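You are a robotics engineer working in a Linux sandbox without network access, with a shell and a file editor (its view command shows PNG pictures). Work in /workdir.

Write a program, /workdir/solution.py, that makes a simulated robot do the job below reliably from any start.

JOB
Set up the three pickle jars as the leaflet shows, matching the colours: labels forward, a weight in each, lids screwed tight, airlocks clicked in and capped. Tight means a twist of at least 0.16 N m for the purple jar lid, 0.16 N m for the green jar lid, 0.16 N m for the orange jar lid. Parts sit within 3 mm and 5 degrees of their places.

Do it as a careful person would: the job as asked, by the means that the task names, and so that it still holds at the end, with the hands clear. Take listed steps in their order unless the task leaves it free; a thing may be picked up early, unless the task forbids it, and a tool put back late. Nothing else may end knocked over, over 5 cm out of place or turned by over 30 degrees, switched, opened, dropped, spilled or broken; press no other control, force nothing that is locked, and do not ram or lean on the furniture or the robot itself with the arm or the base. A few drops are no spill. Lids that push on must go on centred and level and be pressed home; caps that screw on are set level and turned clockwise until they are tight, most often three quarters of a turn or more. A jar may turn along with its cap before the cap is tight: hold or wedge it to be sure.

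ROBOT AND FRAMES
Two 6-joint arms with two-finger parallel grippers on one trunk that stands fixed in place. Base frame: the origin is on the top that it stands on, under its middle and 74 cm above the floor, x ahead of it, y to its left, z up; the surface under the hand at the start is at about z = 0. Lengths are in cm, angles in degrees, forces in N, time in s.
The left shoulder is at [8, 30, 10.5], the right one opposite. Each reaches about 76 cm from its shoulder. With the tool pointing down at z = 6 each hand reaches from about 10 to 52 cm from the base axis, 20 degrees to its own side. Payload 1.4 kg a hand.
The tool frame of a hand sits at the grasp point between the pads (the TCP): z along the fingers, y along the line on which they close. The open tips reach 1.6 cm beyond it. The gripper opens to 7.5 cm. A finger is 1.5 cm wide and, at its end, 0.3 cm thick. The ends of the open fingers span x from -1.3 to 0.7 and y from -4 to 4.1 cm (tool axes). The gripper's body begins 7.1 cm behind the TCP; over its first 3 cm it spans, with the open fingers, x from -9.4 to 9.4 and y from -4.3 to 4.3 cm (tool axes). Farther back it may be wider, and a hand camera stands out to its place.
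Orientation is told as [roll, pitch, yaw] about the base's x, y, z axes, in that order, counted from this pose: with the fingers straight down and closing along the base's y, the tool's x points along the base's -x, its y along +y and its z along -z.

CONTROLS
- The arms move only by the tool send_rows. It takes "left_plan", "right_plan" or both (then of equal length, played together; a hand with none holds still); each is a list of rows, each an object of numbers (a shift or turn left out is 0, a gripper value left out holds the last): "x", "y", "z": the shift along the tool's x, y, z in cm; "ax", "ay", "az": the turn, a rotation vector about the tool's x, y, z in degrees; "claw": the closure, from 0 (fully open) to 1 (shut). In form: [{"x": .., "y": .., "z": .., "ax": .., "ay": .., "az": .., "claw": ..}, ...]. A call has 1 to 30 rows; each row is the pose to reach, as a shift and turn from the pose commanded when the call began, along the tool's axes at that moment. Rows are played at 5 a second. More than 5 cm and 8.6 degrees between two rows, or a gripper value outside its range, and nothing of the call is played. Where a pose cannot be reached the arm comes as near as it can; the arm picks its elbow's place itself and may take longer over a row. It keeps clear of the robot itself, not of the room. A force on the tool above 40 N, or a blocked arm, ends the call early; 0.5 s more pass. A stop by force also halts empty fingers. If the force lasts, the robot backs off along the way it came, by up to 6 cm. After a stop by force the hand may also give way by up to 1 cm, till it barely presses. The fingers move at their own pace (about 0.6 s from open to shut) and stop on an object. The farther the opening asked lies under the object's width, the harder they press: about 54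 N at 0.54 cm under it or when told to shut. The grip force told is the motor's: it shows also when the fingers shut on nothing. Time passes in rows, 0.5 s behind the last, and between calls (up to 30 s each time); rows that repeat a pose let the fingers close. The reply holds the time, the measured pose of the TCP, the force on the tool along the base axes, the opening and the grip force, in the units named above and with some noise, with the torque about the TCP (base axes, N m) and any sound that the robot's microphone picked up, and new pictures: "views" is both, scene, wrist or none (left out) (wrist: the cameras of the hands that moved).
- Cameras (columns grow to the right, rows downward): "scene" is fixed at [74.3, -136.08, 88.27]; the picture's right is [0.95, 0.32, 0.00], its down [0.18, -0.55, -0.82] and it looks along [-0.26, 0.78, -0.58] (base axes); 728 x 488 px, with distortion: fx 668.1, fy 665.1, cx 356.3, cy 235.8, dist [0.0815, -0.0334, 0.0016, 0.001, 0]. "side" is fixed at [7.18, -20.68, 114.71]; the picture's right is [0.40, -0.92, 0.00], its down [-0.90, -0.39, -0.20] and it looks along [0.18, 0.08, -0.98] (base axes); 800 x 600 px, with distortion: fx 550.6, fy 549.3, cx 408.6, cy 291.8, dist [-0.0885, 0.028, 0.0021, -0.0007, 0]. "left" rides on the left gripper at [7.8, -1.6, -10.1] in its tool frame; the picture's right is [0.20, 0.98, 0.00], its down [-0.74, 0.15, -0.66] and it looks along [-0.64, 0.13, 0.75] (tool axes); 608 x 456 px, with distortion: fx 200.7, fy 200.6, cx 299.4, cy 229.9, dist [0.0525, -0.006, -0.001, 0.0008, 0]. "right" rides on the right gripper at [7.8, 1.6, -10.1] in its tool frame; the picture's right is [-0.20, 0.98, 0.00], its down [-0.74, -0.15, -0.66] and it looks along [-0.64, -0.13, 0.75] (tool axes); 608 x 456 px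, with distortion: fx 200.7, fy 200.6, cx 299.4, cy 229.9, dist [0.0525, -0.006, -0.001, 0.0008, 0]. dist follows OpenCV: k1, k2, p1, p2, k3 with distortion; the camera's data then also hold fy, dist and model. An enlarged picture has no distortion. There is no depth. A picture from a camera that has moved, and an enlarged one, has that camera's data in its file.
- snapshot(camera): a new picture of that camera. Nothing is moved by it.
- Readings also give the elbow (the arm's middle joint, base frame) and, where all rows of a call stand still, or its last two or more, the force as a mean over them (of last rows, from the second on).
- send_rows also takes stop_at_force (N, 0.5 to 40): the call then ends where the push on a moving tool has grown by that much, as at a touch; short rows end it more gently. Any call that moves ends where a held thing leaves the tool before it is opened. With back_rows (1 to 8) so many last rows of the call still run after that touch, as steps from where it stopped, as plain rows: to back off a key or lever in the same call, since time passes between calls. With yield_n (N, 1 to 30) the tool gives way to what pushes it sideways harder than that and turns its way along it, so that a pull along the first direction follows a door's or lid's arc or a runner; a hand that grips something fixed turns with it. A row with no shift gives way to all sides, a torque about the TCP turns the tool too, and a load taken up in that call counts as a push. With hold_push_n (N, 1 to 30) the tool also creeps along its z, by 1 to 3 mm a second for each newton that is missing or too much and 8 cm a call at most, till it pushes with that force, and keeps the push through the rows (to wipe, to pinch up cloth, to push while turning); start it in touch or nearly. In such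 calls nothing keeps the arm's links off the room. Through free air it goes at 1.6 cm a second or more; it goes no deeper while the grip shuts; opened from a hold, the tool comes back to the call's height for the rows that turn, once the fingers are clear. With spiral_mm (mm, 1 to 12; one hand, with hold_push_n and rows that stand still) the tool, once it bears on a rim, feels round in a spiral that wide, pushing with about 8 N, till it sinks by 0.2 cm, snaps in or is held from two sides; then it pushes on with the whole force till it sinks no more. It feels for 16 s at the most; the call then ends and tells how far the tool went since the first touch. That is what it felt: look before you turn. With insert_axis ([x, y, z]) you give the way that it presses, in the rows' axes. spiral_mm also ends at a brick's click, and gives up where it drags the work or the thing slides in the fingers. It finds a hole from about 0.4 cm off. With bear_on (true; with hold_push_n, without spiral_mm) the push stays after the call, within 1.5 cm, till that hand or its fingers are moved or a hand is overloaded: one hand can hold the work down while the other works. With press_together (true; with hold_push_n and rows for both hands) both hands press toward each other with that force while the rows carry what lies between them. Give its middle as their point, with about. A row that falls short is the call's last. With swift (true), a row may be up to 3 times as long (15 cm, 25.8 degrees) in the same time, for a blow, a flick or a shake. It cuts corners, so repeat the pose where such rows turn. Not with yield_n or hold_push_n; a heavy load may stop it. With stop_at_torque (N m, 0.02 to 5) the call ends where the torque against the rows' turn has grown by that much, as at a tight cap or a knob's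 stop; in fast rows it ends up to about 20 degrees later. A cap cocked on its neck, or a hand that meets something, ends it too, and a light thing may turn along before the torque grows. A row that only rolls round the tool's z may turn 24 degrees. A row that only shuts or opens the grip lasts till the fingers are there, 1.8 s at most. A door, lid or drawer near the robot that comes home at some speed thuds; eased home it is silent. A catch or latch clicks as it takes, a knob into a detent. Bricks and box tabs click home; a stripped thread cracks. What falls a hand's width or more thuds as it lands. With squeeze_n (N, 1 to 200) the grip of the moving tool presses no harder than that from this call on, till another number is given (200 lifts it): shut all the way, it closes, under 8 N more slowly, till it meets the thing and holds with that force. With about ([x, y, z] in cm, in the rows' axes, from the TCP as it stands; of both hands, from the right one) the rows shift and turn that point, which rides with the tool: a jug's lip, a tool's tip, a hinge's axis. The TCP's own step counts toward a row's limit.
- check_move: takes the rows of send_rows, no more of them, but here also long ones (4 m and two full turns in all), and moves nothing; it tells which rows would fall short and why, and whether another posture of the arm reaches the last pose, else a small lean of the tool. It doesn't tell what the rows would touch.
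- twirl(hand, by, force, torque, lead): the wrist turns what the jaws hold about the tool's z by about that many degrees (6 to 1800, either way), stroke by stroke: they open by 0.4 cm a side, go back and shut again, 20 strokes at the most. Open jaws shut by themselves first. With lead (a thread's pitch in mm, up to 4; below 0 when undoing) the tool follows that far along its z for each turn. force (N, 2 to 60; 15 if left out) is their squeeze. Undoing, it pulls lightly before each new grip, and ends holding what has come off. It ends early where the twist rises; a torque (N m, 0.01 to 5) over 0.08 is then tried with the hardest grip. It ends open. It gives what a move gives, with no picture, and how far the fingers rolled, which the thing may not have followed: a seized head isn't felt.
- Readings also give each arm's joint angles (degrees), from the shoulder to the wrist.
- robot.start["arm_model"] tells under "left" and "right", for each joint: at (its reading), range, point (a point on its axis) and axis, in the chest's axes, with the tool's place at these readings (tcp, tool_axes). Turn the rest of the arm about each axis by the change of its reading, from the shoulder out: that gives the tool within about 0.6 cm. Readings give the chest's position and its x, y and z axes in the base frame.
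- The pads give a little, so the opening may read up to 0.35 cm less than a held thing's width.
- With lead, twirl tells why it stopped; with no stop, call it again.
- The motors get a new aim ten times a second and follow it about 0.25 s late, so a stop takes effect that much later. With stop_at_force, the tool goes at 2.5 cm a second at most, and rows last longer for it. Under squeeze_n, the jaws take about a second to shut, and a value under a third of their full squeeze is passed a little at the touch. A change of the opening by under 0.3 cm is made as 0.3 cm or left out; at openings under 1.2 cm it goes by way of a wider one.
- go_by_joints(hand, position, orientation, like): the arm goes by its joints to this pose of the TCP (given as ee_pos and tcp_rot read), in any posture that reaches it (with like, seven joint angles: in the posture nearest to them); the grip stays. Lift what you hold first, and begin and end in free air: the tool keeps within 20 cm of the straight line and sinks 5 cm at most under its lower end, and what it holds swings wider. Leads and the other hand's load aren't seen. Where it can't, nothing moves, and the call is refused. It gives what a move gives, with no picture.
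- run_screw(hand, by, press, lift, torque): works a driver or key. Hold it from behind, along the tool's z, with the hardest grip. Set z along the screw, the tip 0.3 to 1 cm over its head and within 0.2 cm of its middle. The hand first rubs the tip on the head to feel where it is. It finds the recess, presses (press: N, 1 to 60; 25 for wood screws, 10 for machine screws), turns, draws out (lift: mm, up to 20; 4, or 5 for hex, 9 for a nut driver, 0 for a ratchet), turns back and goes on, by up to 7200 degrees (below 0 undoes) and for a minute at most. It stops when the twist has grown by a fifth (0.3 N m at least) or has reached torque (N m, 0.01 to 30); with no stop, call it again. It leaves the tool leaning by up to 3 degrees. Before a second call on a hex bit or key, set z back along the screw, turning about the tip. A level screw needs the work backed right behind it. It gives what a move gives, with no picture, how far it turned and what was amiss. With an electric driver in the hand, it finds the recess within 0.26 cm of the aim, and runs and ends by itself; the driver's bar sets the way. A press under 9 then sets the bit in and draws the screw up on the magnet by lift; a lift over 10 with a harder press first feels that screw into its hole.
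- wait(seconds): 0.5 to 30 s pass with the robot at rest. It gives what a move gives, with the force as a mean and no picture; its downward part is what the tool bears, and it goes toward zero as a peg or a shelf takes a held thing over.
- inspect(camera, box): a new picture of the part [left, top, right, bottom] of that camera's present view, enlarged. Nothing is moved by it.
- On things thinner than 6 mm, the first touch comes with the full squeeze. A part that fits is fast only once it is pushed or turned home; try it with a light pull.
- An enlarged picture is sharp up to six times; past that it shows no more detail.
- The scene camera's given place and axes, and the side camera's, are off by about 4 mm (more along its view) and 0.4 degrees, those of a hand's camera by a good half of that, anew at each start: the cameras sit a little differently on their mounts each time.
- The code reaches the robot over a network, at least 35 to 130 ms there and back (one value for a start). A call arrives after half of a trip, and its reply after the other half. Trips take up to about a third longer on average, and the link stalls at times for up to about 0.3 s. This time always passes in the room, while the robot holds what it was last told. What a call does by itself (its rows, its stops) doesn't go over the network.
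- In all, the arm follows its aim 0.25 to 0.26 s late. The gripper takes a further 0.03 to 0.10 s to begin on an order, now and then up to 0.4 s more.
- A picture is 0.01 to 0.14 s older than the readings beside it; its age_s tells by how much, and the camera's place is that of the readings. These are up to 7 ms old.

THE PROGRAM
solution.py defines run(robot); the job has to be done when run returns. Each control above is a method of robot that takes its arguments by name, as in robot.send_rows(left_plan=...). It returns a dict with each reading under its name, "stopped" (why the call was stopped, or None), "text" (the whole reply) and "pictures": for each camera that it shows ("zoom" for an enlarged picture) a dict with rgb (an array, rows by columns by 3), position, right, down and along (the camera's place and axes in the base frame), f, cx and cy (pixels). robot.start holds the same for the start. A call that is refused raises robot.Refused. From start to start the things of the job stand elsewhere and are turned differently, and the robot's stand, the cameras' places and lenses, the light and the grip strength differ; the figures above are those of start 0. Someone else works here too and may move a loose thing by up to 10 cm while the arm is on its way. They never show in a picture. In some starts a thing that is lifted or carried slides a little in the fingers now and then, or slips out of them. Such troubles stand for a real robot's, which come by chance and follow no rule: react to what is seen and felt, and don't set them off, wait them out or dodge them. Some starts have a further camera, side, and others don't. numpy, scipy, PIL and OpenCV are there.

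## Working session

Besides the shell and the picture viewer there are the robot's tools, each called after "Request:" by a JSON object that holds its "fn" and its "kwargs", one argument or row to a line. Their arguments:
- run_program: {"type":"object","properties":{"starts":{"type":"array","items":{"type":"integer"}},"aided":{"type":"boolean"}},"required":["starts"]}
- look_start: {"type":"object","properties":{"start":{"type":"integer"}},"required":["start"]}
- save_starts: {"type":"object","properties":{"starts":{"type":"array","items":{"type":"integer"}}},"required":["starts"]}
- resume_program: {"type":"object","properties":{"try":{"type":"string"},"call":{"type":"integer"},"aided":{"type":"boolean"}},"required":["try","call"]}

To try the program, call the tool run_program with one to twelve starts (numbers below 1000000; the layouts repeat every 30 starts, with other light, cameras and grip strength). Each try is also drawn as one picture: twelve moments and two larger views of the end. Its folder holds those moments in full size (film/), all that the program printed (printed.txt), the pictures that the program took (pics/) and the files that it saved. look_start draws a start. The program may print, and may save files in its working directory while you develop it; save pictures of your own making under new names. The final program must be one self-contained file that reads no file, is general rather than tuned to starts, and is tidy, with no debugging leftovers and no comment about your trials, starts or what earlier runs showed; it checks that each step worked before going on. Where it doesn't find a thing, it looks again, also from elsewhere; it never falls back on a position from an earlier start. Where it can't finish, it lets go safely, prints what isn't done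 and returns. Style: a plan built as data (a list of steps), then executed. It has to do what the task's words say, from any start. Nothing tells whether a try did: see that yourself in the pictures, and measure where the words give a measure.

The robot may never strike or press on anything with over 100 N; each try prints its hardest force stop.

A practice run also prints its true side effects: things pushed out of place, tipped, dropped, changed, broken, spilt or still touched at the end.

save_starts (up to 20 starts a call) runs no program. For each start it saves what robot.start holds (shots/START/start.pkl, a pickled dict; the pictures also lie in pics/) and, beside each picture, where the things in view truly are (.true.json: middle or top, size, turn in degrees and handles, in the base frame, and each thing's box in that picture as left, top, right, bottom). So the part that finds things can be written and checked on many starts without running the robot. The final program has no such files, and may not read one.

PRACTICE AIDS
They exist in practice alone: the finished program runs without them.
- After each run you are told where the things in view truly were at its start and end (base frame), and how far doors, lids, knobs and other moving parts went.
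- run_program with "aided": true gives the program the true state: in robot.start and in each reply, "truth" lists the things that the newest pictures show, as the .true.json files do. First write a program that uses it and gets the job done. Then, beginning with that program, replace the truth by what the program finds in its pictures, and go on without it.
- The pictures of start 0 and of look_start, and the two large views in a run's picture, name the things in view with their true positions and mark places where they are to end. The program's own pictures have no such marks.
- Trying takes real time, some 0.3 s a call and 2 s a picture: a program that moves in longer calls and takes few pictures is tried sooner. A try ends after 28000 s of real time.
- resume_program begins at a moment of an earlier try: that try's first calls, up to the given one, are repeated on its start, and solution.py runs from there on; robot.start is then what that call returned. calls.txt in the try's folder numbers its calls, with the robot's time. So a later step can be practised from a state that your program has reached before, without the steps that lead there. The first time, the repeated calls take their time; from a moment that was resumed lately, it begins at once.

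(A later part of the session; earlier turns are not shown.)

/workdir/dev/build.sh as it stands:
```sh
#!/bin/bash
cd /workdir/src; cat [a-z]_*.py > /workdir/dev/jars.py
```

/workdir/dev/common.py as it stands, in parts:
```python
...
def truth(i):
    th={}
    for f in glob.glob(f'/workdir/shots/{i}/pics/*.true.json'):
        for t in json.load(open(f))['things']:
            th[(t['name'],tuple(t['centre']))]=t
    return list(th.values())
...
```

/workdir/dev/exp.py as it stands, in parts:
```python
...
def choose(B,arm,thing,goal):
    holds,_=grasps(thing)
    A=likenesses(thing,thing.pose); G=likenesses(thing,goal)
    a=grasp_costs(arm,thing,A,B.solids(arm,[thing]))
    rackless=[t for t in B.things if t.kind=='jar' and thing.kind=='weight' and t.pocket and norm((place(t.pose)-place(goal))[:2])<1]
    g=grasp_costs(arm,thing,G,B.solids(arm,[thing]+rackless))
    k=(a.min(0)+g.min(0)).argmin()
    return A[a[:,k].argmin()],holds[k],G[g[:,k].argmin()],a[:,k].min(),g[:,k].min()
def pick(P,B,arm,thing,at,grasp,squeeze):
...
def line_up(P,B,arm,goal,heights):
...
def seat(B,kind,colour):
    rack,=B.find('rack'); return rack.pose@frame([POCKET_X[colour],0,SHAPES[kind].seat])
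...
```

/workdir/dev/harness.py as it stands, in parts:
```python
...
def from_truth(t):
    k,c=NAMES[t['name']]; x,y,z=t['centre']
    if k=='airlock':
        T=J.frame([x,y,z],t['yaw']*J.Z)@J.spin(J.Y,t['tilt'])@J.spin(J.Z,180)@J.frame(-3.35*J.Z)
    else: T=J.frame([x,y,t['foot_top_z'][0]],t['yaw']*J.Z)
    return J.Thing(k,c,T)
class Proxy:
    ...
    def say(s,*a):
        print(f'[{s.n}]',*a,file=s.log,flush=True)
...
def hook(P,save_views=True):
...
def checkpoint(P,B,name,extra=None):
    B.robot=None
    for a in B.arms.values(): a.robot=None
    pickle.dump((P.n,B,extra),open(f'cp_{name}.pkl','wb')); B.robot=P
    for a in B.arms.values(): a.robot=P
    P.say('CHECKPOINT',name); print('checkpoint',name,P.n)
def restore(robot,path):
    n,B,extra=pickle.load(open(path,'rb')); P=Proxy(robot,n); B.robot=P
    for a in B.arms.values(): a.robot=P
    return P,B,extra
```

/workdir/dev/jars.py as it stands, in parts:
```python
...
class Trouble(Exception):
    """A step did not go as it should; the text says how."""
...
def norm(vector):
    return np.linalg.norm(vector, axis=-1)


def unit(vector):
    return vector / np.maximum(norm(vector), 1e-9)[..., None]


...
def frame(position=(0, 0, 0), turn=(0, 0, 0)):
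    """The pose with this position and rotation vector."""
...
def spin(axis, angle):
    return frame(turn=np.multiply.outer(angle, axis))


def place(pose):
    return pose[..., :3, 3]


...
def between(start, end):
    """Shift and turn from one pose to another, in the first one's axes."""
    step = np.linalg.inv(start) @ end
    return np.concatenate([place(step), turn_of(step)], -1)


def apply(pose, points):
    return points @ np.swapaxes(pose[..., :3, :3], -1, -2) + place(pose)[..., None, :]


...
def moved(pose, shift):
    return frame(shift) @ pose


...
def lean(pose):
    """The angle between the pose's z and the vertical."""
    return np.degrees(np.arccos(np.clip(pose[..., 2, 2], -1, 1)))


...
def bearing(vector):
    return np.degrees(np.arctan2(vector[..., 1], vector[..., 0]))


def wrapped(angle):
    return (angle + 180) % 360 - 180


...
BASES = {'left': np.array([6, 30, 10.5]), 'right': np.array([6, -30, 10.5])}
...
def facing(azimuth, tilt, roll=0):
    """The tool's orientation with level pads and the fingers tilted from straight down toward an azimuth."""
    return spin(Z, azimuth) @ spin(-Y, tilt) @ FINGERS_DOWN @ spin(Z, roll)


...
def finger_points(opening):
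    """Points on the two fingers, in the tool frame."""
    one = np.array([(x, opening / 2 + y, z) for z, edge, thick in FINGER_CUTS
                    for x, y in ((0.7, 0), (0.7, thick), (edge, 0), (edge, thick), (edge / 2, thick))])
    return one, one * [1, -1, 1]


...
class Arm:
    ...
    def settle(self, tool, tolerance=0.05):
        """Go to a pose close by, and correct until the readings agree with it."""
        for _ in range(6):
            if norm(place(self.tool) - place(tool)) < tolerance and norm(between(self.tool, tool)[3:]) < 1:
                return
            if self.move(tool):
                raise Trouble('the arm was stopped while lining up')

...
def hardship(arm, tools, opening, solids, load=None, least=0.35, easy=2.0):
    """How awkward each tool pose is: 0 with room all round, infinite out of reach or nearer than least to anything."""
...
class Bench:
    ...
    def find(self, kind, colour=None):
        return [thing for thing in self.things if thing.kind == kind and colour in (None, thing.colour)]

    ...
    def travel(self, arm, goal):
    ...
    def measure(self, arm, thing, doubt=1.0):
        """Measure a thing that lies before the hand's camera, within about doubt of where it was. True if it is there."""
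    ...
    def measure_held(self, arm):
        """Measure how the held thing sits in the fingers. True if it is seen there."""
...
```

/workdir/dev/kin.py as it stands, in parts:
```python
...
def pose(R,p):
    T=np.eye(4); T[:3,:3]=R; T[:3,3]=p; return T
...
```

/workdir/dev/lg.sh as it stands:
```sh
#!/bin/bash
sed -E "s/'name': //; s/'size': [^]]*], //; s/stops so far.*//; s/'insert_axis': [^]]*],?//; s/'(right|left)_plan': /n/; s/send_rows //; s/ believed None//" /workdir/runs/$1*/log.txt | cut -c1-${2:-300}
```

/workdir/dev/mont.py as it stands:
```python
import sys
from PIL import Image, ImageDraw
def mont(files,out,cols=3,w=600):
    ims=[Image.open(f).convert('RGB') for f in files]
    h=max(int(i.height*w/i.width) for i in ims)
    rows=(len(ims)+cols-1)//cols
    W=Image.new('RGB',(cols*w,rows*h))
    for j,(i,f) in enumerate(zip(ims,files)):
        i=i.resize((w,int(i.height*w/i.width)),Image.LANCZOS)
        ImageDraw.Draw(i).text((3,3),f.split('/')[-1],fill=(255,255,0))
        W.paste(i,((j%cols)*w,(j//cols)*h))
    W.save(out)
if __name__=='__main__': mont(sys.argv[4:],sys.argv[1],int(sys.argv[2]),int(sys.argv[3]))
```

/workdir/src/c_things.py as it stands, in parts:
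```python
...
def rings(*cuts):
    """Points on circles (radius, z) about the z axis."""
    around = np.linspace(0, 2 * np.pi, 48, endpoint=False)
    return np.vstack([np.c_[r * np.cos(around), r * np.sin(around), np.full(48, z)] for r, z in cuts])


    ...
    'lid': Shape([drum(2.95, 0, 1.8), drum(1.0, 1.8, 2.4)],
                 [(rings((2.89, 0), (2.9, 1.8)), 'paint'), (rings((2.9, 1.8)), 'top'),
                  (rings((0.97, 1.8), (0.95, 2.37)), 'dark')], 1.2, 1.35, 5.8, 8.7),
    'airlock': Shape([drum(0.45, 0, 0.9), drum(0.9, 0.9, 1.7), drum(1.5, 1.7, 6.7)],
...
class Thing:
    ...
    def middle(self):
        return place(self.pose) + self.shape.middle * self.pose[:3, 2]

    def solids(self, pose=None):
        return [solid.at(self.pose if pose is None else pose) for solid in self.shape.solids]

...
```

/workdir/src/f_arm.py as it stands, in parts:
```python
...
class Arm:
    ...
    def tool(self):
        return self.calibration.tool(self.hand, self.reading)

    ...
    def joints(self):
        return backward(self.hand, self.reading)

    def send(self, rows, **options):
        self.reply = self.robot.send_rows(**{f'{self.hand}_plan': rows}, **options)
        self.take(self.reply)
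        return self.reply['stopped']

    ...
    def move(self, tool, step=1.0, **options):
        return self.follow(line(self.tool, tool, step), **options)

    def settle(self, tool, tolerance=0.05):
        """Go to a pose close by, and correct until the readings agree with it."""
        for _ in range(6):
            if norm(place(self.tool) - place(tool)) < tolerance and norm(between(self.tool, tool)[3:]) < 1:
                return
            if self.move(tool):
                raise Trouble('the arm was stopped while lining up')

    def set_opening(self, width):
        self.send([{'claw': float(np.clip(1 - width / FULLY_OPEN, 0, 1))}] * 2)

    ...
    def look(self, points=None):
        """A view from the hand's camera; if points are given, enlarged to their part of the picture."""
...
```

Request:
{"fn": "resume_program", "kwargs": {
  "try": "011_start0",
  "call": 276,
  "aided": true
}}

```text
start 0: the program ran to its end; ended at 337 s after 25 calls; force stops 0; side effects: none; picture: runs/012_start0/film.png
truly, at the start (base frame, cm): jar of cabbage middle [8.0, 10.7, 4.7], turned 140.0 degrees; pickle weight middle [53.6, -46.8, 1.2], turned 169.0 degrees; airlock cap middle [63.4, -26.2, 0.8], turned 118.0 degrees; jar of beans middle [15.3, -13.6, 4.7], turned 51.0 degrees; pickle weight middle [38.0, -55.8, 1.2], turned -143.0 degrees; airlock cap middle [41.7, -39.0, 0.8], turned -31.0 degrees; jar of carrots middle [27.1, -27.2, 4.7], turned -179.0 degrees; pickle weight middle [63.5, -63.9, 1.2], turned 16.0 degrees; airlock cap middle [32.8, -49.0, 0.8], turned 42.0 degrees; purple jar lid middle [39.6, -5.2, 1.2], turned -95.0 degrees; purple airlock middle [70.7, -60.4, 1.5], turned -75.0 degrees; green jar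 lid middle [7.3, -6.1, 1.2], turned -118.0 degrees; green airlock middle [53.1, -20.4, 1.5], turned -85.0 degrees; orange jar lid middle [26.4, -3.7, 1.2], turned -146.0 degrees; orange airlock middle [76.5, -48.5, 1.5], turned -142.0 degrees; leaflet middle [67.4, -5.4, 13.3], turned -55.0 degrees
truly, at the end (base frame, cm): jar of cabbage middle [8.0, 10.7, 4.7], turned 140.0 degrees; pickle weight middle [40.0, -23.1, 8.4], turned -167.0 degrees; airlock cap middle [63.4, -26.2, 0.8], turned 118.0 degrees; jar of beans middle [40.2, -23.3, 5.5], turned 45.0 degrees; pickle weight middle [47.1, -30.2, 8.4], turned -105.0 degrees; airlock cap middle [41.7, -39.0, 0.8], turned -31.0 degrees; jar of carrots middle [47.4, -30.4, 5.5], turned 134.0 degrees; pickle weight middle [63.5, -63.9, 1.2], turned 16.0 degrees; airlock cap middle [32.8, -49.0, 0.8], turned 42.0 degrees; purple jar lid middle [39.6, -5.2, 1.2], turned -95.0 degrees; purple airlock middle [70.7, -60.4, 1.5], turned -75.0 degrees; green jar lid middle [7.3, -6.1, 1.2], turned -118.0 degrees; green airlock middle [53.1, -20.4, 1.5], turned -85.0 degrees; orange jar lid middle [47.4, -30.4, 10.0], turned 120.0 degrees; orange airlock middle [76.5, -48.5, 1.5], turned -142.0 degrees; airlock stand middle [65.8, -41.0, 0.9], turned -45.0 degrees
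checkpoint screwed 301
```

```bash
cd /workdir; dev/lg.sh 012 400 | grep -v "{n1}"
```

```text
[277] wait {'seconds': 0.5} t 298.9 pos [47.03, -30.12, 10.89] F [-0.79, -0.07, 0.36] T [0.04, -0.02, 0.01] w 7.17 0.1 
[278] {n23} t 304.1 pos [47.32, -30.77, 11.12] F [0.9, -0.4, -1.2] T [-0.04, -0.02, -0.04] w 7.17 0.1 
[280] {n5, 'squeeze_n': 30} t 307.1 pos [47.27, -30.68, 11.33] F [-0.23, 0.14, -0.06] T [0.03, 0.05, 0.0] w 5.78 32.1 
[281] TRUE {'orange jar lid', 'centre': [47.3, -30.4, 10.2], 'yaw': -110.0, 'tilt': 0, 'foot_top_z': [9.0, 11.4]}
[282] {n22, 'hold_push_n': 3,  'stop_at_torque': 0.3} t 312.4 pos [46.99, -30.22, 11.1] F [-3.7, 1.3, 5.4] T [-0.08, 0.04, 0.16] w 5.78 32.1 
[282] turned 108.81735103927187
[283] TRUE {'orange jar lid', 'centre': [47.4, -30.4, 10.1], 'yaw': 141.0, 'tilt': 0, 'foot_top_z': [8.8, 11.3]}
[284] {n2} t 313.7 pos [47.05, -30.18, 10.87] F [-2.5, -0.04, 0.53] T [0.03, 0.02, 0.0] w 7.17 0.0 
[285] {n22} t 318.7 pos [47.22, -30.86, 10.92] F [1.2, 0.4, 0.9] T [-0.03, 0.01, -0.02] w 7.17 0.1 
[287] {n5, 'squeeze_n': 30} t 321.6 pos [47.28, -30.66, 11.16] F [0.03, -0.03, 1.42] T [0.07, 0.1, -0.03] w 5.75 26.1 
[288] TRUE {'orange jar lid', 'centre': [47.4, -30.4, 10.0], 'yaw': 141.0, 'tilt': 0, 'foot_top_z': [8.8, 11.3]}
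[289] {n22, 'hold_push_n': 3,  'stop_at_torque': 0.3} t 325.1 pos [47.13, -30.53, 11.11] F [-2.5, -0.3, 0.0] T [0.05, 0.01, 0.02] w 5.68 31.3 STOP stopped in row 6 (right hand): the torque grew by the amount asked; the commanded pose is now the measured one 
[289] turned 23.508469159519425
[290] TRUE {'orange jar lid', 'centre': [47.4, -30.4, 10.0], 'yaw': 120.0, 'tilt': 0, 'foot_top_z': [8.8, 11.2]}
[291] wait {'seconds': 0.6} t 326.3 pos [47.13, -30.53, 11.11] F [-2.63, -0.35, 0.03] T [0.08, 0.0, 0.02] w 5.68 31.3 
[292] {n2} t 327.5 pos [47.25, -30.58, 11.21] F [-2.01, -0.02, -0.51] T [0.01, 0.01, 0.0] w 7.17 0.1 
[293] {n5} t 329.2 pos [47.27, -30.77, 11.17] F [0.9, 0.2, 1.4] T [0.0, 0.04, 0.02] w 7.17 0.0 
[294] {n5, 'squeeze_n': 30} t 331.4 pos [47.23, -30.68, 11.11] F [1.67, -0.15, 1.29] T [-0.02, 0.09, -0.02] w 5.71 31.4 
[295] TRUE {'orange jar lid', 'centre': [47.4, -30.4, 10.0], 'yaw': 120.0, 'tilt': 0, 'foot_top_z': [8.8, 11.2]}
[296] {n22, 'hold_push_n': 3,  'stop_at_torque': 0.3} t 332.5 pos [47.22, -30.66, 11.09] F [-1.7, 0.2, 0.0] T [-0.01, -0.02, 0.04] w 5.75 32.0 STOP stopped in row 3 (right hand): the torque grew by the amount asked; the commanded pose is now the measured one 
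[296] turned 0.7584601409945386
[297] TRUE {'orange jar lid', 'centre': [47.3, -30.3, 10.0], 'yaw': 120.0, 'tilt': 0, 'foot_top_z': [8.8, 11.3]}
[298] wait {'seconds': 0.6} t 333.8 pos [47.22, -30.66, 11.09] F [-2.01, 0.32, -0.1] T [0.03, 0.0, 0.04] w 5.75 32.0 
[299] {n2} t 335.0 pos [47.22, -30.64, 11.09] F [0.73, -0.01, -0.07] T [0.03, -0.03, 0.03] w 7.24 0.0 
[300] TRUE {'orange jar lid', 'centre': [47.4, -30.4, 10.0], 'yaw': 120.0, 'tilt': 0, 'foot_top_z': [8.8, 11.2]}
[301] {n4} t 336.5 pos [47.29, -30.61, 15.19] F [-3.0, 1.1, -2.4] T [0.03, -0.01, 0.0] w 7.24 0.0 
[301] CHECKPOINT screwed
```

```bash
cd /workdir
python - <<'E'
p='/workdir/src/c_things.py'; s=open(p).read()
s=s.replace("rings((2.89, 0), (2.9, 1.8)), 'paint'), (rings((2.9, 1.8)), 'top')","rings((2.94, 0), (2.95, 1.83)), 'paint'), (rings((2.95, 1.83)), 'top')").replace("rings((0.97, 1.8), (0.95, 2.37))","rings((0.99, 1.83), (0.97, 2.4))").replace("1.2, 1.35, 5.8, 8.7)","1.2, 1.35, 5.8, 8.8)")
open(p,'w').write(s)
p='/workdir/src/f_arm.py'; s=open(p).read()
s=s.replace("""            if self.move(tool):
                raise Trouble('the arm was stopped while lining up')""","""            way = between(self.tool, tool)
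            share = max(0.5, 1 - 0.12 / max(norm(way[:3]), 0.01))
            if self.move(self.tool @ frame(share * way[:3], way[3:])):
                raise Trouble('the arm was stopped while lining up')""")
open(p,'w').write(s)
E
dev/build.sh; cat > solution.py <<'E'
import sys; sys.path.insert(0,'/workdir/dev')
from exp import *
def down(arm): return [float(v) for v in arm.tool[:3,:3].T@-Z]
def run(robot):
    P,B,_=restore(robot,'/workdir/runs/012_start0/cp_screwed.pkl'); hook(P); R=B.arms['right']
    a,=B.find('airlock','green'); lid,=B.find('lid','orange')
    at,g,goal,c1,c2=choose(B,R,a,seat(B,'airlock','orange')); P.say('plan',c1,c2,lean(g),R.calibration.joints('right',at@g),R.calibration.joints('right',goal@g))
    pick(P,B,R,a,at,g,200)
    goal=line_up(P,B,R,goal,(4,1.8,1.8)); look(P,R,a)
    P.say('lid',B.measure(R,lid,0.3))
    checkpoint(P,B,'airlock',goal)
    for h in (1.2,0.9,0.6):
        s=R.move(moved(goal@np.linalg.inv(R.hold),h*Z),0.25); P.say('h',h,place(R.tool@R.hold)-place(goal))
        look(P,R,a)
    for f in (4,10,18,28):
        R.send([{}]*8,hold_push_n=f,insert_axis=down(R)); P.say('pushed',place(R.tool@R.hold)-place(goal)); look(P,R,a)
    B.measure_held(R)
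    R.set_opening(4.8); look(P,R,a)
E
```

```text
(no output)
```

Request:
{"fn": "resume_program", "kwargs": {
  "try": "012_start0",
  "call": 301,
  "aided": true
}}

```text
start 0: the program crashed; ended at 355 s after 14 calls; force stops 1, the hardest at 40 N; side effects: pj jar carrots is still touched; picture: runs/013_start0/film.png
truly, at the start (base frame, cm): jar of cabbage middle [8.0, 10.7, 4.7], turned 140.0 degrees; pickle weight middle [53.6, -46.8, 1.2], turned 169.0 degrees; airlock cap middle [63.4, -26.2, 0.8], turned 118.0 degrees; jar of beans middle [15.3, -13.6, 4.7], turned 51.0 degrees; pickle weight middle [38.0, -55.8, 1.2], turned -143.0 degrees; airlock cap middle [41.7, -39.0, 0.8], turned -31.0 degrees; jar of carrots middle [27.1, -27.2, 4.7], turned -179.0 degrees; pickle weight middle [63.5, -63.9, 1.2], turned 16.0 degrees; airlock cap middle [32.8, -49.0, 0.8], turned 42.0 degrees; purple jar lid middle [39.6, -5.2, 1.2], turned -95.0 degrees; purple airlock middle [70.7, -60.4, 1.5], turned -75.0 degrees; green jar lid middle [7.3, -6.1, 1.2], turned -118.0 degrees; green airlock middle [53.1, -20.4, 1.5], turned -85.0 degrees; orange jar lid middle [26.4, -3.7, 1.2], turned -146.0 degrees; orange airlock middle [76.5, -48.5, 1.5], turned -142.0 degrees; leaflet middle [67.4, -5.4, 13.3], turned -55.0 degrees
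truly, at the end (base frame, cm): jar of cabbage middle [8.0, 10.7, 4.7], turned 140.0 degrees; pickle weight middle [40.0, -23.1, 8.4], turned -167.0 degrees; airlock cap middle [63.4, -26.2, 0.8], turned 118.0 degrees; jar of beans middle [40.2, -23.3, 5.5], turned 45.0 degrees; pickle weight middle [47.0, -30.5, 8.4], turned -108.0 degrees; airlock cap middle [41.7, -39.0, 0.8], turned -31.0 degrees; jar of carrots middle [47.3, -30.4, 5.5], turned 135.0 degrees; pickle weight middle [63.5, -63.9, 1.2], turned 16.0 degrees; airlock cap middle [32.8, -49.0, 0.8], turned 42.0 degrees; purple jar lid middle [39.6, -5.2, 1.2], turned -95.0 degrees; purple airlock middle [70.7, -60.4, 1.5], turned -75.0 degrees; green jar lid middle [7.3, -6.1, 1.2], turned -118.0 degrees; green airlock middle [53.1, -20.4, 1.5], turned -85.0 degrees; orange jar lid middle [47.3, -30.4, 10.0], turned 121.0 degrees; orange airlock middle [76.5, -48.5, 1.5], turned -142.0 degrees; leaflet middle [67.4, -5.4, 13.3], turned -55.0 degrees
Traceback (most recent call last):
  File "solution.py", line 8, in run
    pick(P,B,R,a,at,g,200)
    ~~~~^^^^^^^^^^^^^^^^^^
  File "/workdir/dev/exp.py", line 17, in pick
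    arm.settle(moved(thing.pose@grasp,up),0.15)
    ~~~~~~~~~~^^^^^^^^^^^^^^^^^^^^^^^^^^^^^^^^^
  File "/workdir/dev/jars.py", line 706, in settle
    raise Trouble('the arm was stopped while lining up')
jars.Trouble: the arm was stopped while lining up
```

```bash
cd /workdir; dev/lg.sh 013 400; python dev/mont.py /tmp/a.png 4 450 runs/013*/fits/*.jpg
```

```text
[301] plan inf 1.8489902542120527 120.00000000000001 [ -4.46  56.97  53.34  76.69 -29.68  76.69] [  1.46  -8.34 125.44   4.7    5.49   1.05]
[302] {n2} t 338.3 pos [47.23, -30.62, 15.05] F [-1.95, 0.12, -0.98] T [0.03, -0.04, -0.01] w 4.83 0.1 
[303] {n30} t 344.9 pos [58.44, -22.22, 13.32] F [2.6, -1.1, -1.0] T [0.02, 0.0, 0.03] w 4.83 0.0 
[304] {n5} t 346.6 pos [53.87, -21.5, 7.74] F [11.2, -1.3, 10.9] T [-1.0, 0.65, 0.83] w 4.73 0.0 
[305] {n2} t 347.5 pos [53.83, -21.47, 7.54] F [12.9, -1.4, 14.0] T [-1.25, 0.82, 1.12] w 4.73 0.1 right hand out of reach, approached as far as the arm can: row 2 (row 2: joint 4 at its end (1 is at the shoulder); short by 0.4 cm and 2.0 degrees) 
[306]   fit green airlock q 0.71 359 moved [-0.51 -0.13 -0.29 -0.14 -0.33 -0.02] at [ 53.2  -20.1    0.97] lean 90.3 err [ 0.1   0.3  -0.53] tilt 90 yaw -85.0 -85.1
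[306] measured True
[307] {n2} t 348.8 pos [53.72, -21.43, 7.32] F [10.5, -0.1, 16.2] T [-1.56, 0.89, 1.34] w 4.69 0.1 right hand out of reach, approached as far as the arm can: row 2 (row 2: joint 4 at its end (1 is at the shoulder); short by 0.4 cm and 3.0 degrees) 
[308] {n2} t 349.8 pos [53.71, -21.41, 7.24] F [17.7, -2.7, 22.9] T [-2.14, 1.33, 1.7] w 4.66 0.0 right hand out of reach, approached as far as the arm can: row 2 (row 2: joint 4 at its end (1 is at the shoulder); short by 0.5 cm and 3.0 degrees) 
[309] {n2} t 350.8 pos [53.74, -21.39, 7.18] F [20.8, -3.2, 26.9] T [-2.44, 1.59, 1.89] w 4.62 0.0 right hand out of reach, approached as far as the arm can: row 2 (row 2: joint 4 at its end (1 is at the shoulder); short by 0.6 cm and 4.0 degrees) 
[310] {n2} t 351.6 pos [53.77, -21.38, 7.15] F [20.6, -3.2, 27.4] T [-2.54, 1.66, 1.93] w 4.59 0.1 right hand out of reach, approached as far as the arm can: row 1 (row 1: joint 4 at its end (1 is at the shoulder); short by 0.4 cm and 2.0 degrees) 
[311] {n2} t 352.4 pos [53.82, -21.35, 7.05] F [21.8, -3.2, 28.7] T [-2.6, 1.65, 1.89] w 4.59 0.1 right hand out of reach, approached as far as the arm can: row 1 (row 1: joint 4 at its end (1 is at the shoulder); short by 0.3 cm and 2.0 degrees) 
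[312] {n2} t 353.2 pos [53.85, -21.34, 6.98] F [23.4, -3.3, 29.6] T [-2.68, 1.73, 1.9] w 4.59 0.0 right hand out of reach, approached as far as the arm can: row 1 (row 1: joint 4 at its end (1 is at the shoulder); short by 0.4 cm and 2.0 degrees) 
[313]   fit green airlock q 0.70 391 moved [-0.6   0.43 -0.13  0.2  -0.12 -0.03] at [ 52.77 -20.01   0.37] lean 90.4 err [-0.33  0.39 -1.13] tilt 90 yaw -85.0 -84.9
[313] measured True
[314] {n2} t 354.2 pos [53.82, -21.31, 6.88] F [23.6, -4.3, 29.1] T [-2.68, 1.77, 1.97] w 4.59 0.1 right hand out of reach, approached as far as the arm can: row 1 (row 1: joint 4 at its end (1 is at the shoulder); short by 0.5 cm and 3.0 degrees) 
[315] {n2} t 355.2 pos [54.8, -21.32, 7.08] F [4.8, -1.0, 5.2] T [-0.4, 0.17, 0.38] w 4.49 0.1 STOP stopped in row 2 (right hand): the force on the tool passed its limit at 40 N (the readings are from after the stop); the commanded pose is now the measured one right hand out of reach, approached as far as the arm can: row 1 (row 1: joint 4 at its end (1 is at the shoulder); short by 0.5 cm and 3.0
```

View /tmp/a.png

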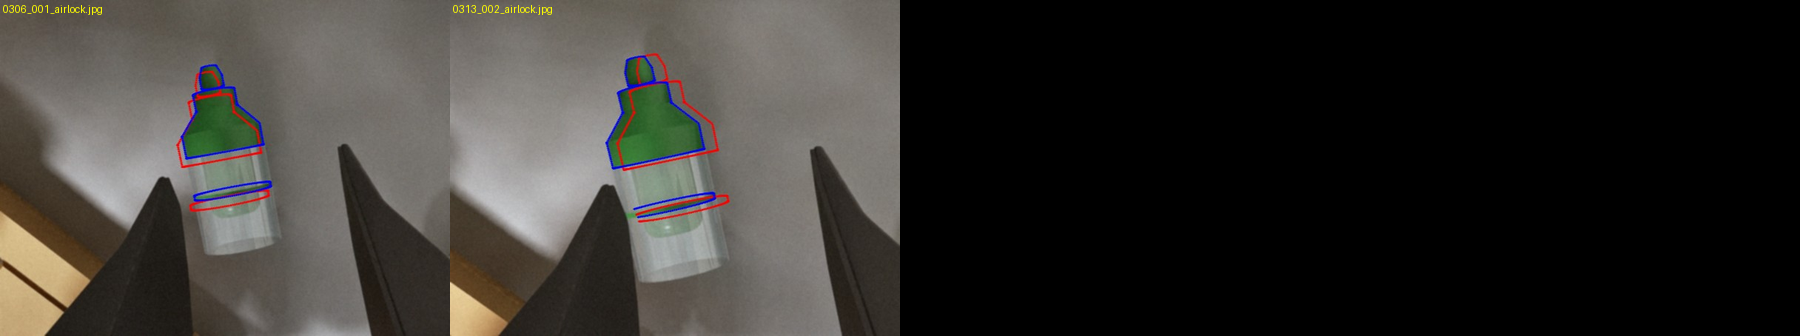

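```bash
cd /workdir; cat > /tmp/w.py <<'E'
import sys; sys.path.insert(0,'/workdir/dev')
import common, numpy as np, jars as J
for i in range(30):
    out=[]
    for t in common.truth(i):
        if t['name'] in('leaflet','airlock stand'): continue
        c=np.array(t['centre']); d={h:c[:2]-b[:2] for h,b in J.BASES.items()}; h=min(d,key=lambda h:J.norm(d[h])); r=J.norm(d[h])
        nm=t['name'].split()[-1]
        if r>67 or r<17 or (nm=='airlock' and t['tilt']!=90) or J.norm(c[:2])<11: out.append(f"{nm}:{h[0]}{r:.1f}"+(f"/{J.wrapped(t['yaw']-J.bearing(d[h])):.0f}/t{t['tilt']}" if nm=='airlock' else '')+(f"(pole{J.norm(c[:2]):.0f})" if J.norm(c[:2])<11 else ''))
    print(i,len(common.truth(i)),*out)
E
python /tmp/w.py
```

```text
0 16 airlock:r71.5/-50/t90 lid:r23.9(pole10) airlock:r72.9/-127/t90
1 16 weight:r72.4 lid:l11.9
2 16 weight:r76.0
3 16 cap:r73.8
4 16 carrots:l14.1
5 16 cap:r69.3 lid:r13.3 lid:l13.6
6 16 beans:r20.7(pole10) weight:r74.7 lid:l15.5
7 16 weight:r15.2
8 16 cap:r8.5 lid:l16.7 airlock:r16.4/78/t90 airlock:r15.4/75/t90
9 16 cap:r71.8 lid:l14.0 airlock:r71.1/-95/t90
10 16
11 16 weight:l20.7(pole10) weight:r16.1 cap:l9.7 lid:r69.0 lid:l70.5
12 16 cap:r72.9
13 16 weight:r67.2 beans:l15.0 lid:l16.8
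14 16 weight:r16.2
15 16 airlock:r67.3/25/t90
16 16 weight:r74.8 lid:r16.0 airlock:r52.9/-119/t98
17 16 weight:r67.3 carrots:r14.2
18 16 carrots:r16.1
19 16 lid:l15.7 airlock:r37.5/-46/t0
20 16 cap:r75.3
21 15
22 16
23 16 weight:r72.1 lid:l11.8
24 16 cap:r69.5
25 16 weight:r73.0 cap:r69.4 lid:r12.6 airlock:r43.0/-2/t0
26 16 cabbage:r16.4 cap:r15.5 weight:r16.4
27 16 cabbage:r15.1 carrots:r27.2(pole10)
28 16 carrots:r16.3 airlock:r73.5/-18/t90
29 16 cabbage:l24.7(pole11) beans:r16.0
```

```bash
cd /workdir; cat > solution.py <<'E'
import sys; sys.path.insert(0,'/workdir/dev')
from exp import *
def down(arm): return [float(v) for v in arm.tool[:3,:3].T@-Z]
def poke_pose(point,az,tilt,roll):
    T=facing(az,tilt,roll); pts=apply(T,np.vstack(finger_points(0))); low=pts[pts[:,2]<pts[:,2].min()+0.05].mean(0)
    return moved(T,point-low)
def run(robot):
    P,B,_=restore(robot,'/workdir/runs/009_start0/cp_cal.pkl'); hook(P); R=B.arms['right']
    R.send([{'claw':1}]*4)
    near=lambda kind,xy:min(B.find(kind),key=lambda t:norm(t.middle[:2]-xy))
    for thing,top,pull in ((near('weight',[63,-64]),2.45,6),(near('airlock',[70,-60]),2.96,6),(near('airlock',[76,-48]),2.96,6),(near('cap',[42,-39]),1.6,5)):
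        head=bearing(thing.middle-BASES['right'])
        def options():
            pt=np.r_[(thing.middle+(0.8*thing.pose[:3,2] if thing.kind=='airlock' else 0))[:2],top]
            Ts=np.array([poke_pose(pt,head,t,r) for t in (45,50,55,60,65,70,75) for r in (-90,90)])
            c=hardship(R,moved(Ts,0.5*Z),0,B.solids(R,[thing]))+hardship(R,moved(Ts,4*Z),0,B.solids(R,[thing]))+np.repeat(np.arange(7),2)*0.05
            P.say(c); return Ts[c.argmin()],c.min()
        T,c=options()
        if not np.isfinite(c): continue
        B.travel(R,moved(T,4*Z)); P.say(B.measure(R,thing,0.8)); T,c=options()
        if not np.isfinite(c): continue
        R.move(moved(T,0.8*Z)); R.settle(moved(T,0.8*Z),0.15); look(P,R,thing)
        R.send([{}]*6,hold_push_n=3,insert_axis=down(R)); P.say(place(R.tool)-place(T)); look(P,R,thing)
        way=-unit((thing.middle-BASES['right'])*[1,1,0])
        for k in range(2):
            R.move(moved(R.tool,way*pull/2),0.4,hold_push_n=3,insert_axis=down(R)); thing.pose=moved(thing.pose,way*pull/2); P.say(place(R.tool)-place(T)); look(P,R,thing)
        R.move(moved(R.tool,4*Z)); t=look(P,R,thing)
        if t: thing.pose=from_truth(t).pose
E
```

```text
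(no output)
```

Request:
{"fn": "resume_program", "kwargs": {
  "try": "009_start0",
  "call": 19,
  "aided": true
}}

```text
start 0: the program ran to its end; ended at 90 s after 58 calls; force stops 0; side effects: none; picture: runs/014_start0/film.png
truly, at the start (base frame, cm): jar of cabbage middle [8.0, 10.7, 4.7], turned 140.0 degrees; pickle weight middle [53.6, -46.8, 1.2], turned 169.0 degrees; airlock cap middle [63.4, -26.2, 0.8], turned 118.0 degrees; jar of beans middle [15.3, -13.6, 4.7], turned 51.0 degrees; pickle weight middle [38.0, -55.8, 1.2], turned -143.0 degrees; airlock cap middle [41.7, -39.0, 0.8], turned -31.0 degrees; jar of carrots middle [27.1, -27.2, 4.7], turned -179.0 degrees; pickle weight middle [63.5, -63.9, 1.2], turned 16.0 degrees; airlock cap middle [32.8, -49.0, 0.8], turned 42.0 degrees; purple jar lid middle [39.6, -5.2, 1.2], turned -95.0 degrees; purple airlock middle [70.7, -60.4, 1.5], turned -75.0 degrees; green jar lid middle [7.3, -6.1, 1.2], turned -118.0 degrees; green airlock middle [53.1, -20.4, 1.5], turned -85.0 degrees; orange jar lid middle [26.4, -3.7, 1.2], turned -146.0 degrees; orange airlock middle [76.5, -48.5, 1.5], turned -142.0 degrees; leaflet middle [67.4, -5.4, 13.3], turned -55.0 degrees
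truly, at the end (base frame, cm): jar of cabbage middle [8.0, 10.7, 4.7], turned 140.0 degrees; pickle weight middle [53.6, -46.8, 1.2], turned 169.0 degrees; airlock cap middle [63.4, -26.2, 0.8], turned 118.0 degrees; jar of beans middle [15.3, -13.6, 4.7], turned 51.0 degrees; pickle weight middle [38.0, -55.8, 1.2], turned -143.0 degrees; airlock cap middle [41.8, -39.0, 0.8], turned -31.0 degrees; jar of carrots middle [27.1, -27.2, 4.7], turned -179.0 degrees; pickle weight middle [56.0, -58.9, 1.2], turned 16.0 degrees; airlock cap middle [32.8, -49.0, 0.8], turned 42.0 degrees; purple jar lid middle [39.6, -5.2, 1.2], turned -95.0 degrees; purple airlock middle [77.4, -58.0, 1.5], turned -163.0 degrees; green jar lid middle [7.3, -6.1, 1.2], turned -118.0 degrees; green airlock middle [53.1, -20.4, 1.5], turned -85.0 degrees; orange jar lid middle [26.4, -3.7, 1.2], turned -146.0 degrees; orange airlock middle [75.7, -47.7, 1.5], turned 132.0 degrees; airlock stand middle [65.6, -40.9, 0.9], turned -46.0 degrees
```

```bash
cd /workdir; dev/lg.sh 014 260; python dev/mont.py /tmp/a.png 4 450 runs/014*/fits/*.jpg
```

```text
[20] {n4} t 29.9 pos [36.22, -25.64, 14.99] F [-0.71, -0.15, -0.41] T [0.02, 0.0, 0.03] w 0.0 41.6
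[20] [0.56 0.54 0.62 0.6  0.67 0.65 0.73 0.71 0.78 0.76 0.84 0.82 1.24  inf]
[21] {n24} t 35.3 pos [62.35, -62.64, 6.94] F [-5.4, 2.8, -0.2] T [0.01, 0.08, 0.05] w 0.0 41.7
[22]   fit weight q 0.84 229 moved [ 0.68 -0.3   0.27 -0.    0.    0.  ] at [ 64.23 -64.     1.49] lean 0.0 err [ 0.73 -0.1   0.29] tilt 0 yaw 16.0 16.0
[22] True
[22] [0.56 0.54 0.62 0.6  0.67 0.65 0.73 0.71 0.78 0.76 0.84 0.81 1.24 3.25]
[23] {n4} t 36.9 pos [63.02, -63.09, 4.09] F [-0.1, 0.9, 0.5] T [0.01, 0.05, 0.04] w 0.0 41.4
[24] {n1} t 37.7 pos [63.17, -63.02, 3.94] F [-0.1, -0.2, 0.7] T [0.04, 0.02, 0.01] w 0.0 41.5
[25] TRUE {'pickle weight', 'centre': [63.5, -63.9, 1.2], 'yaw': 16.0, 'tilt': 0, 'foot_top_z': [0.0, 2.5]}
[26] {n6, 'hold_push_n': 3, } t 39.6 pos [63.55, -63.24, 3.14] F [-0.23, -0.11, 1.85] T [0.05, 0.01, 0.0] w 0.0 41.8
[26] [ 0.43 -0.25  0.12]
[27] TRUE {'pickle weight', 'centre': [63.7, -64.0, 1.2], 'yaw': 16.0, 'tilt': 0, 'foot_top_z': [0.0, 2.5]}
[28] {n8, 'hold_push_n': 3, } t 41.9 pos [61.73, -62.2, 2.94] F [4.3, -2.5, 3.5] T [-0.04, 0.0, -0.01] w 0.0 41.5
[28] [-1.42  0.81 -0.07]
[29] TRUE {'pickle weight', 'centre': [61.8, -62.6, 1.2], 'yaw': 16.0, 'tilt': 0, 'foot_top_z': [0.0, 2.5]}
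[30] {n8, 'hold_push_n': 3, } t 44.2 pos [59.2, -60.66, 2.93] F [3.3, -2.6, 2.7] T [0.0, -0.06, 0.08] w 0.0 41.4
[30] [-3.95  2.35 -0.1 ]
[31] TRUE {'pickle weight', 'centre': [59.3, -61.0, 1.2], 'yaw': 16.0, 'tilt': 0, 'foot_top_z': [0.0, 2.5]}
[32] {n4} t 45.8 pos [58.25, -60.02, 5.02] F [-1.8, 1.6, -1.2] T [0.02, -0.03, 0.01] w 0.0 41.7
[33] TRUE {'pickle weight', 'centre': [58.5, -60.4, 1.2], 'yaw': 16.0, 'tilt': 0, 'foot_top_z': [0.0, 2.5]}
[33] [ inf  inf  inf  inf 0.67 0.65 0.72 0.71 0.78 1.15 0.83 2.83  inf  inf]
[34] {n9} t 48.3 pos [69.69, -60.38, 7.65] F [-5.8, 3.1, 0.1] T [-0.01, -0.02, 0.02] w 0.0 41.6
[35] {n1} t 49.1 pos [69.47, -60.24, 7.06] F [1.7, -2.0, 1.3] T [0.0, 0.02, -0.04] w 0.0 41.2
[36]   fit purple airlock q 0.65 396 moved [ 0.35 -0.53  0.3  -0.56  0.73 -0.03] at [ 71.25 -60.56   1.89] lean 89.3 err [ 0.55 -0.16  0.39] tilt 90 yaw -75.0 -75.6
[36] True
[36] [ inf  inf  inf  inf 0.73 0.83 0.72 0.71 0.78 0.95 0.83 2.19  inf  inf]
[37] {n4} t 50.7 pos [70.11, -60.3, 3.9] F [-3.5, 2.0, 1.2] T [0.0, 0.08, 0.02] w 0.0 42.1
[38] TRUE {'purple airlock', 'centre': [70.7, -60.4, 1.5], 'yaw': -75.0, 'tilt': 90, 'foot_top_z': [0.0, 3.0]}
[39] {n6, 'hold_push_n': 3, } t 52.6 pos [70.45, -60.42, 3.26] F [-0.99, 0.71, 1.98] T [-0.02, 0.02, 0.0] w 0.0 42.3
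[39] [ 0.34 -0.06  0.14]
[40] TRUE {'purple airlock', 'centre': [70.9, -60.4, 1.5], 'yaw': 14.0, 'tilt': 90, 'foot_top_z': [-0.2, 3.2]}
[41] {n8, 'hold_push_n': 3, } t 54.9 pos [68.23, -59.82, 3.01] F [2.7, -3.6, 3.5] T [0.01, -0.06, -0.01] w 0.0 41.3
[41] [-1.92  0.56 -0.12]
[42] TRUE {'purple airlock', 'centre': [69.9, -60.4, 1.6], 'yaw': -177.0, 'tilt': 85, 'foot_top_z': [-0.8, 3.9]}
[43] {n8, 'hold_push_n': 3, } t 57.2 pos [65.38, -58.33, 2.22] F [4.3, -2.3, 3.3] T [-0.03, 0.44, 0.08] w 0.0 41.5
[43] [-4.76  2.05 -0.94]
[44] TRUE {'purple airlock', 'centre': [77.3, -58.0, 1.5], 'yaw': -163.0, 'tilt': 90, 'foot_top_z': [-0.1, 3.1]}
[45] {n4} t 58.7 pos [65.04, -57.99, 4.27] F [-1.2, 0.4, -0.9] T [-0.02, -0.04, 0.0] w 0.0 41.2
[46] TRUE {'purple airlock', 'centre': [77.4, -58.0, 1.5], 'yaw': -163.0, 'tilt': 90, 'foot_top_z': [-0.1, 3.1]}
[46] [ inf  inf  inf  inf 0.67 0.65 0.72 0.71 0.81 0.76 2.03 1.15  inf  inf]
[47] {n10} t 61.4 pos [74.21, -48.01, 7.99] F [-7.1, 2.2, -0.5] T [-0.04, -0.04, 0.02] w 0.0 41.8
[48] {n1} t 62.2 pos [74.39, -48.26, 7.27] F [-6.3, 2.0, 0.7] T [0.05, -0.06, -0.02] w 0.0 41.3
[49]   fit orange airlock q 0.64 343 moved [ 0.06 -0.77 -0.46  0.28 -0.41  0.02] at [ 77.35 -48.84   1.54] lean 90.4 err [ 0.85 -0.34  0.04] tilt 90 yaw -142.0 -141.7
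[49] True
[49] [ inf  inf  inf  inf  inf  inf 0.72 0.71 0.81 0.76 2.03 1.42  inf  inf]
[50] {n4} t 63.8 pos [75.08, -48.74, 3.49] F [-6.5, 2.2, 0.9] T [0.0, 0.03, 0.0] w 0.0 42.0
[51] {n1} t 64.6 pos [75.24, -48.68, 3.49] F [5.0, -2.3, -0.3] T [-0.04, 0.04, 0.01] w 0.0 41.7
[52] {n1} t 65.4 pos [75.26, -48.68, 3.78] F [-2.2, 1.1, -1.0] T [-0.06, 0.0, 0.0] w 0.0 41.7
[53] {n1} t 66.2 pos [75.26, -48.61, 3.97] F [4.8, -1.3, -1.5] T [-0.04, -0.02, 0.01] w 0.0 41.8
[54] TRUE {'orange airlock', 'centre': [76.7, -48.8, 1.5], 'yaw': -52.0, 'tilt': 90, 'foot_top_z': [-0.2, 3.3]}
[55] {n6, 'hold_push_n': 3, } t 68.1 pos [75.36, -48.71, 3.23] F [1.29, -0.64, 0.84] T [0.01, 0.02, 0.01] w 0.0 41.7
[55] [ 0.14 -0.09  0.11]
[56] TRUE {'orange airlock', 'centre': [76.7, -48.8, 1.5], 'yaw': -53.0, 'tilt': 90, 'foot_top_z': [-0.3, 3.3]}
[57] {n8, 'hold_push_n': 3, } t 70.4 pos [73.23, -47.45, 2.71] F [3.0, 0.3, 3.7] T [-0.05, 0.0, 0.02] w 0.0 41.5
[57] [-2.02  1.18 -0.42]
[58] TRUE {'orange airlock', 'centre': [76.0, -47.9, 1.5], 'yaw': 129.0, 'tilt': 90, 'foot_top_z': [-0.6, 3.6]}
[59] {n8, 'hold_push_n': 3, } t 72.7 pos [70.25, -47.21, 1.87] F [4.1, -1.5, 3.5] T [-0.04, -0.01, 0.06] w 0.0 42.0
[59] [-5.01  1.42 -1.28]
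[60] TRUE {'orange airlock', 'centre': [75.7, -47.7, 1.5], 'yaw': 132.0, 'tilt': 90, 'foot_top_z': [-0.6, 3.6]}
[61] {n4} t 74.2 pos [69.52, -47.09, 3.58] F [1.4, -0.6, -1.3] T [0.03, -0.03, -0.04] w 0.0 41.7
[62] TRUE {'orange airlock', 'centre': [75.7, -47.7, 1.5], 'yaw': 132.0, 'tilt': 90, 'foot_top_z': [-0.6, 3.6]}
[62] [0.58 0.56 0.76 0.62 2.97 0.68  inf 0.76  inf 2.52  inf  inf 3.01  inf]
[63] {n16} t 78.1 pos [40.65, -38.33, 6.95] F [1.3, -0.2, -0.4] T [-0.02, 0.02, -0.01] w 0.0 41.6
[64] {n1} t 78.9 pos [40.12, -38.2, 6.18] F [0.3, 0.3, 2.0] T [0.01, 0.02, -0.02] w 0.0 41.8
[65]   fit cap q 0.82 439 moved [ 0.67  0.21 -0.11  0.    0.    0.  ] at [ 42.38 -39.16   0.69] lean 0.0 err [ 0.68 -0.16 -0.11] tilt 0 yaw -31.0 -31.0
[65] True
[65] [0.58 0.56 0.64 0.62 1.9  0.68  inf 0.74  inf 1.25  inf 2.94 3.01  inf]
[66] {n4} t 80.5 pos [41.06, -38.66, 3.04] F [-0.6, -1.1, 2.7] T [-0.02, 0.1, 0.01] w 0.0 41.4
[67] {n1} t 81.3 pos [41.07, -38.67, 3.01] F [0.1, -0.8, -0.3] T [0.01, 0.02, 0.04] w 0.0 41.5
[68] {n1} t 82.1 pos [41.04, -38.42, 3.15] F [1.1, -2.3, -0.6] T [0.04, -0.05, 0.05] w 0.0 41.6
[69] TRUE {'airlock cap', 'centre': [41.7, -39.0, 0.8], 'yaw': -31.0, 'tilt': 0, 'foot_top_z': [0.0, 1.6]}
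[70] {n6, 'hold_push_n': 3, } t 84.0 pos [41.42, -38.66, 2.1] F [0.23, -0.11, 2.25] T [-0.01, 0.03, -0.02] w 0.0 41.3
[70] [ 0.34 -0.14 -0.27]
[71] TRUE {'airlock cap', 'centre': [41.7, -39.0, 0.8], 'yaw': -31.0, 'tilt': 0, 'foot_top_z': [0.0, 1.6]}
[72] {n7, 'hold_push_n': 3, } t 86.1 pos [39.78, -38.27, 1.98] F [1.9, 0.1, 2.5] T [-0.03, -0.06, -0.02] w 0.0 41.8
[72] [-1.33  0.26 -0.38]
[73] TRUE {'airlock cap', 'centre': [41.7, -39.0, 0.8], 'yaw': -31.0, 'tilt': 0, 'foot_top_z': [0.0, 1.6]}
[74] {n7, 'hold_push_n': 3, } t 88.2 pos [36.68, -37.39, 0.54] F [2.6, -0.4, 1.5] T [-0.01, -0.01, 0.01] w 0.0 41.6
[74] [-4.42  1.13 -1.86]
[75] TRUE {'airlock cap', 'centre': [41.8, -39.0, 0.8], 'yaw': -31.0, 'tilt': 0, 'foot_top_z': [0.0, 1.6]}
[76] {n5} t 89.9 pos [36.3, -37.35, 3.7] F [0.6, -0.5, -1.9] T [0.0, -0.04, 0.01] w 0.0 41.6
[77] TRUE {'airlock cap', 'centre': [41.8, -39.0, 0.8], 'yaw': -31.0, 'tilt': 0, 'foot_top_z': [0.0, 1.6]}
```

```bash
cd /workdir
cat > solution.py <<'E'
import sys; sys.path.insert(0,'/workdir/dev')
from exp import *
def down(arm): return [float(v) for v in arm.tool[:3,:3].T@-Z]
def poke_pose(point,az,tilt,roll,back):
    return frame(point)@facing(az,tilt,roll)@frame([0,0,back-1.6])@frame([0,-np.sign((facing(az,tilt,roll)[:3,1]@-Z))*(0.3+0.115*back),0])
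def run(robot):
    P,B,_=restore(robot,'/workdir/runs/009_start0/cp_cal.pkl'); hook(P); R=B.arms['right']
    R.send([{'claw':1}]*4)
    near=lambda kind,xy:min(B.find(kind),key=lambda t:norm(t.middle[:2]-xy))
    a1,a2=near('airlock',[70,-60]),near('airlock',[76,-48])
    for thing,top,edge,back,pull,tilts in [(near('cap',[33,-49]),1.6,1.88,1.0,4,(70,))]+[(near('cap',[42,-39]),1.6,1.88,1.0,4,(62,))]+[(a1,2.9,0.5,1.8,2.5,(55,60,65))]*2+[(a2,2.9,0.5,1.8,2.5,(55,60,65))]*2:
        def options():
            out=unit((thing.middle-BASES['right'])*[1,1,0]); head=bearing(out)
            if thing.kind=='cap': heads=head+np.array([0,15,-15,30,-30])
            else: heads=[head]
            pt=lambda h:np.r_[(thing.middle+(0.8*thing.pose[:3,2] if thing.kind=='airlock' else 0))[:2],top]+edge*spin(Z,h)[:3,0]
            Ts=np.array([poke_pose(pt(h),h,t,r,back) for h in heads for t in tilts for r in (-90,90)])
            c=hardship(R,moved(Ts,0.5*Z),0,B.solids(R,[thing]),least=0.1)+hardship(R,moved(Ts,4*Z),0,B.solids(R,[thing]))+np.arange(len(Ts))*0.1
            P.say(c); return Ts[c.argmin()],c.min()
        T,c=options()
        if not np.isfinite(c): continue
        B.travel(R,moved(T,4*Z)); P.say(B.measure(R,thing,0.8)); T,c=options()
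        if not np.isfinite(c): continue
        R.move(moved(T,1.5*Z)); R.settle(moved(T,1.2*Z),0.15); look(P,R,thing)
        R.send([{}]*6,hold_push_n=2,insert_axis=down(R)); P.say(place(R.tool)-place(T)); look(P,R,thing)
        way=-unit(T[:3,2]*[1,1,0])
        R.move(moved(R.tool,way*pull),0.3,hold_push_n=2,insert_axis=down(R)); thing.pose=moved(thing.pose,way*pull*(0.5 if thing.kind=='airlock' else 1)); P.say(place(R.tool)-place(T)); look(P,R,thing)
        up=moved(R.tool,4*Z); R.move(up); R.move(up); t=look(P,R,thing)
        P.say(B.measure(R,thing,1.5))
E
```

```text
(no output)
```

Request:
{"fn": "resume_program", "kwargs": {
  "try": "009_start0",
  "call": 19,
  "aided": true
}}

```text
start 0: the program ran to its end; ended at 128 s after 91 calls; force stops 0; side effects: none; picture: runs/015_start0/film.png
truly, at the start (base frame, cm): jar of cabbage middle [8.0, 10.7, 4.7], turned 140.0 degrees; pickle weight middle [53.6, -46.8, 1.2], turned 169.0 degrees; airlock cap middle [63.4, -26.2, 0.8], turned 118.0 degrees; jar of beans middle [15.3, -13.6, 4.7], turned 51.0 degrees; pickle weight middle [38.0, -55.8, 1.2], turned -143.0 degrees; airlock cap middle [41.7, -39.0, 0.8], turned -31.0 degrees; jar of carrots middle [27.1, -27.2, 4.7], turned -179.0 degrees; pickle weight middle [63.5, -63.9, 1.2], turned 16.0 degrees; airlock cap middle [32.8, -49.0, 0.8], turned 42.0 degrees; purple jar lid middle [39.6, -5.2, 1.2], turned -95.0 degrees; purple airlock middle [70.7, -60.4, 1.5], turned -75.0 degrees; green jar lid middle [7.3, -6.1, 1.2], turned -118.0 degrees; green airlock middle [53.1, -20.4, 1.5], turned -85.0 degrees; orange jar lid middle [26.4, -3.7, 1.2], turned -146.0 degrees; orange airlock middle [76.5, -48.5, 1.5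], turned -142.0 degrees; leaflet middle [67.4, -5.4, 13.3], turned -55.0 degrees
truly, at the end (base frame, cm): jar of cabbage middle [8.0, 10.7, 4.7], turned 140.0 degrees; pickle weight middle [53.6, -46.8, 1.2], turned 169.0 degrees; airlock cap middle [63.4, -26.2, 0.8], turned 118.0 degrees; jar of beans middle [15.3, -13.6, 4.7], turned 51.0 degrees; pickle weight middle [38.0, -55.8, 1.2], turned -143.0 degrees; airlock cap middle [38.3, -39.1, 0.8], turned -32.0 degrees; jar of carrots middle [27.1, -27.2, 4.7], turned -179.0 degrees; pickle weight middle [63.5, -63.9, 1.2], turned 16.0 degrees; airlock cap middle [30.0, -47.9, 0.8], turned 41.0 degrees; purple jar lid middle [39.6, -5.2, 1.2], turned -95.0 degrees; purple airlock middle [68.0, -59.6, 1.5], turned -166.0 degrees; green jar lid middle [7.3, -6.1, 1.2], turned -118.0 degrees; green airlock middle [53.1, -20.4, 1.5], turned -85.0 degrees; orange jar lid middle [26.4, -3.7, 1.2], turned -146.0 degrees; orange airlock middle [75.3, -47.3, 1.5], turned 129.0 degrees; airlock stand middle [65.7, -41.0, 0.9], turned -45.0 degrees
```

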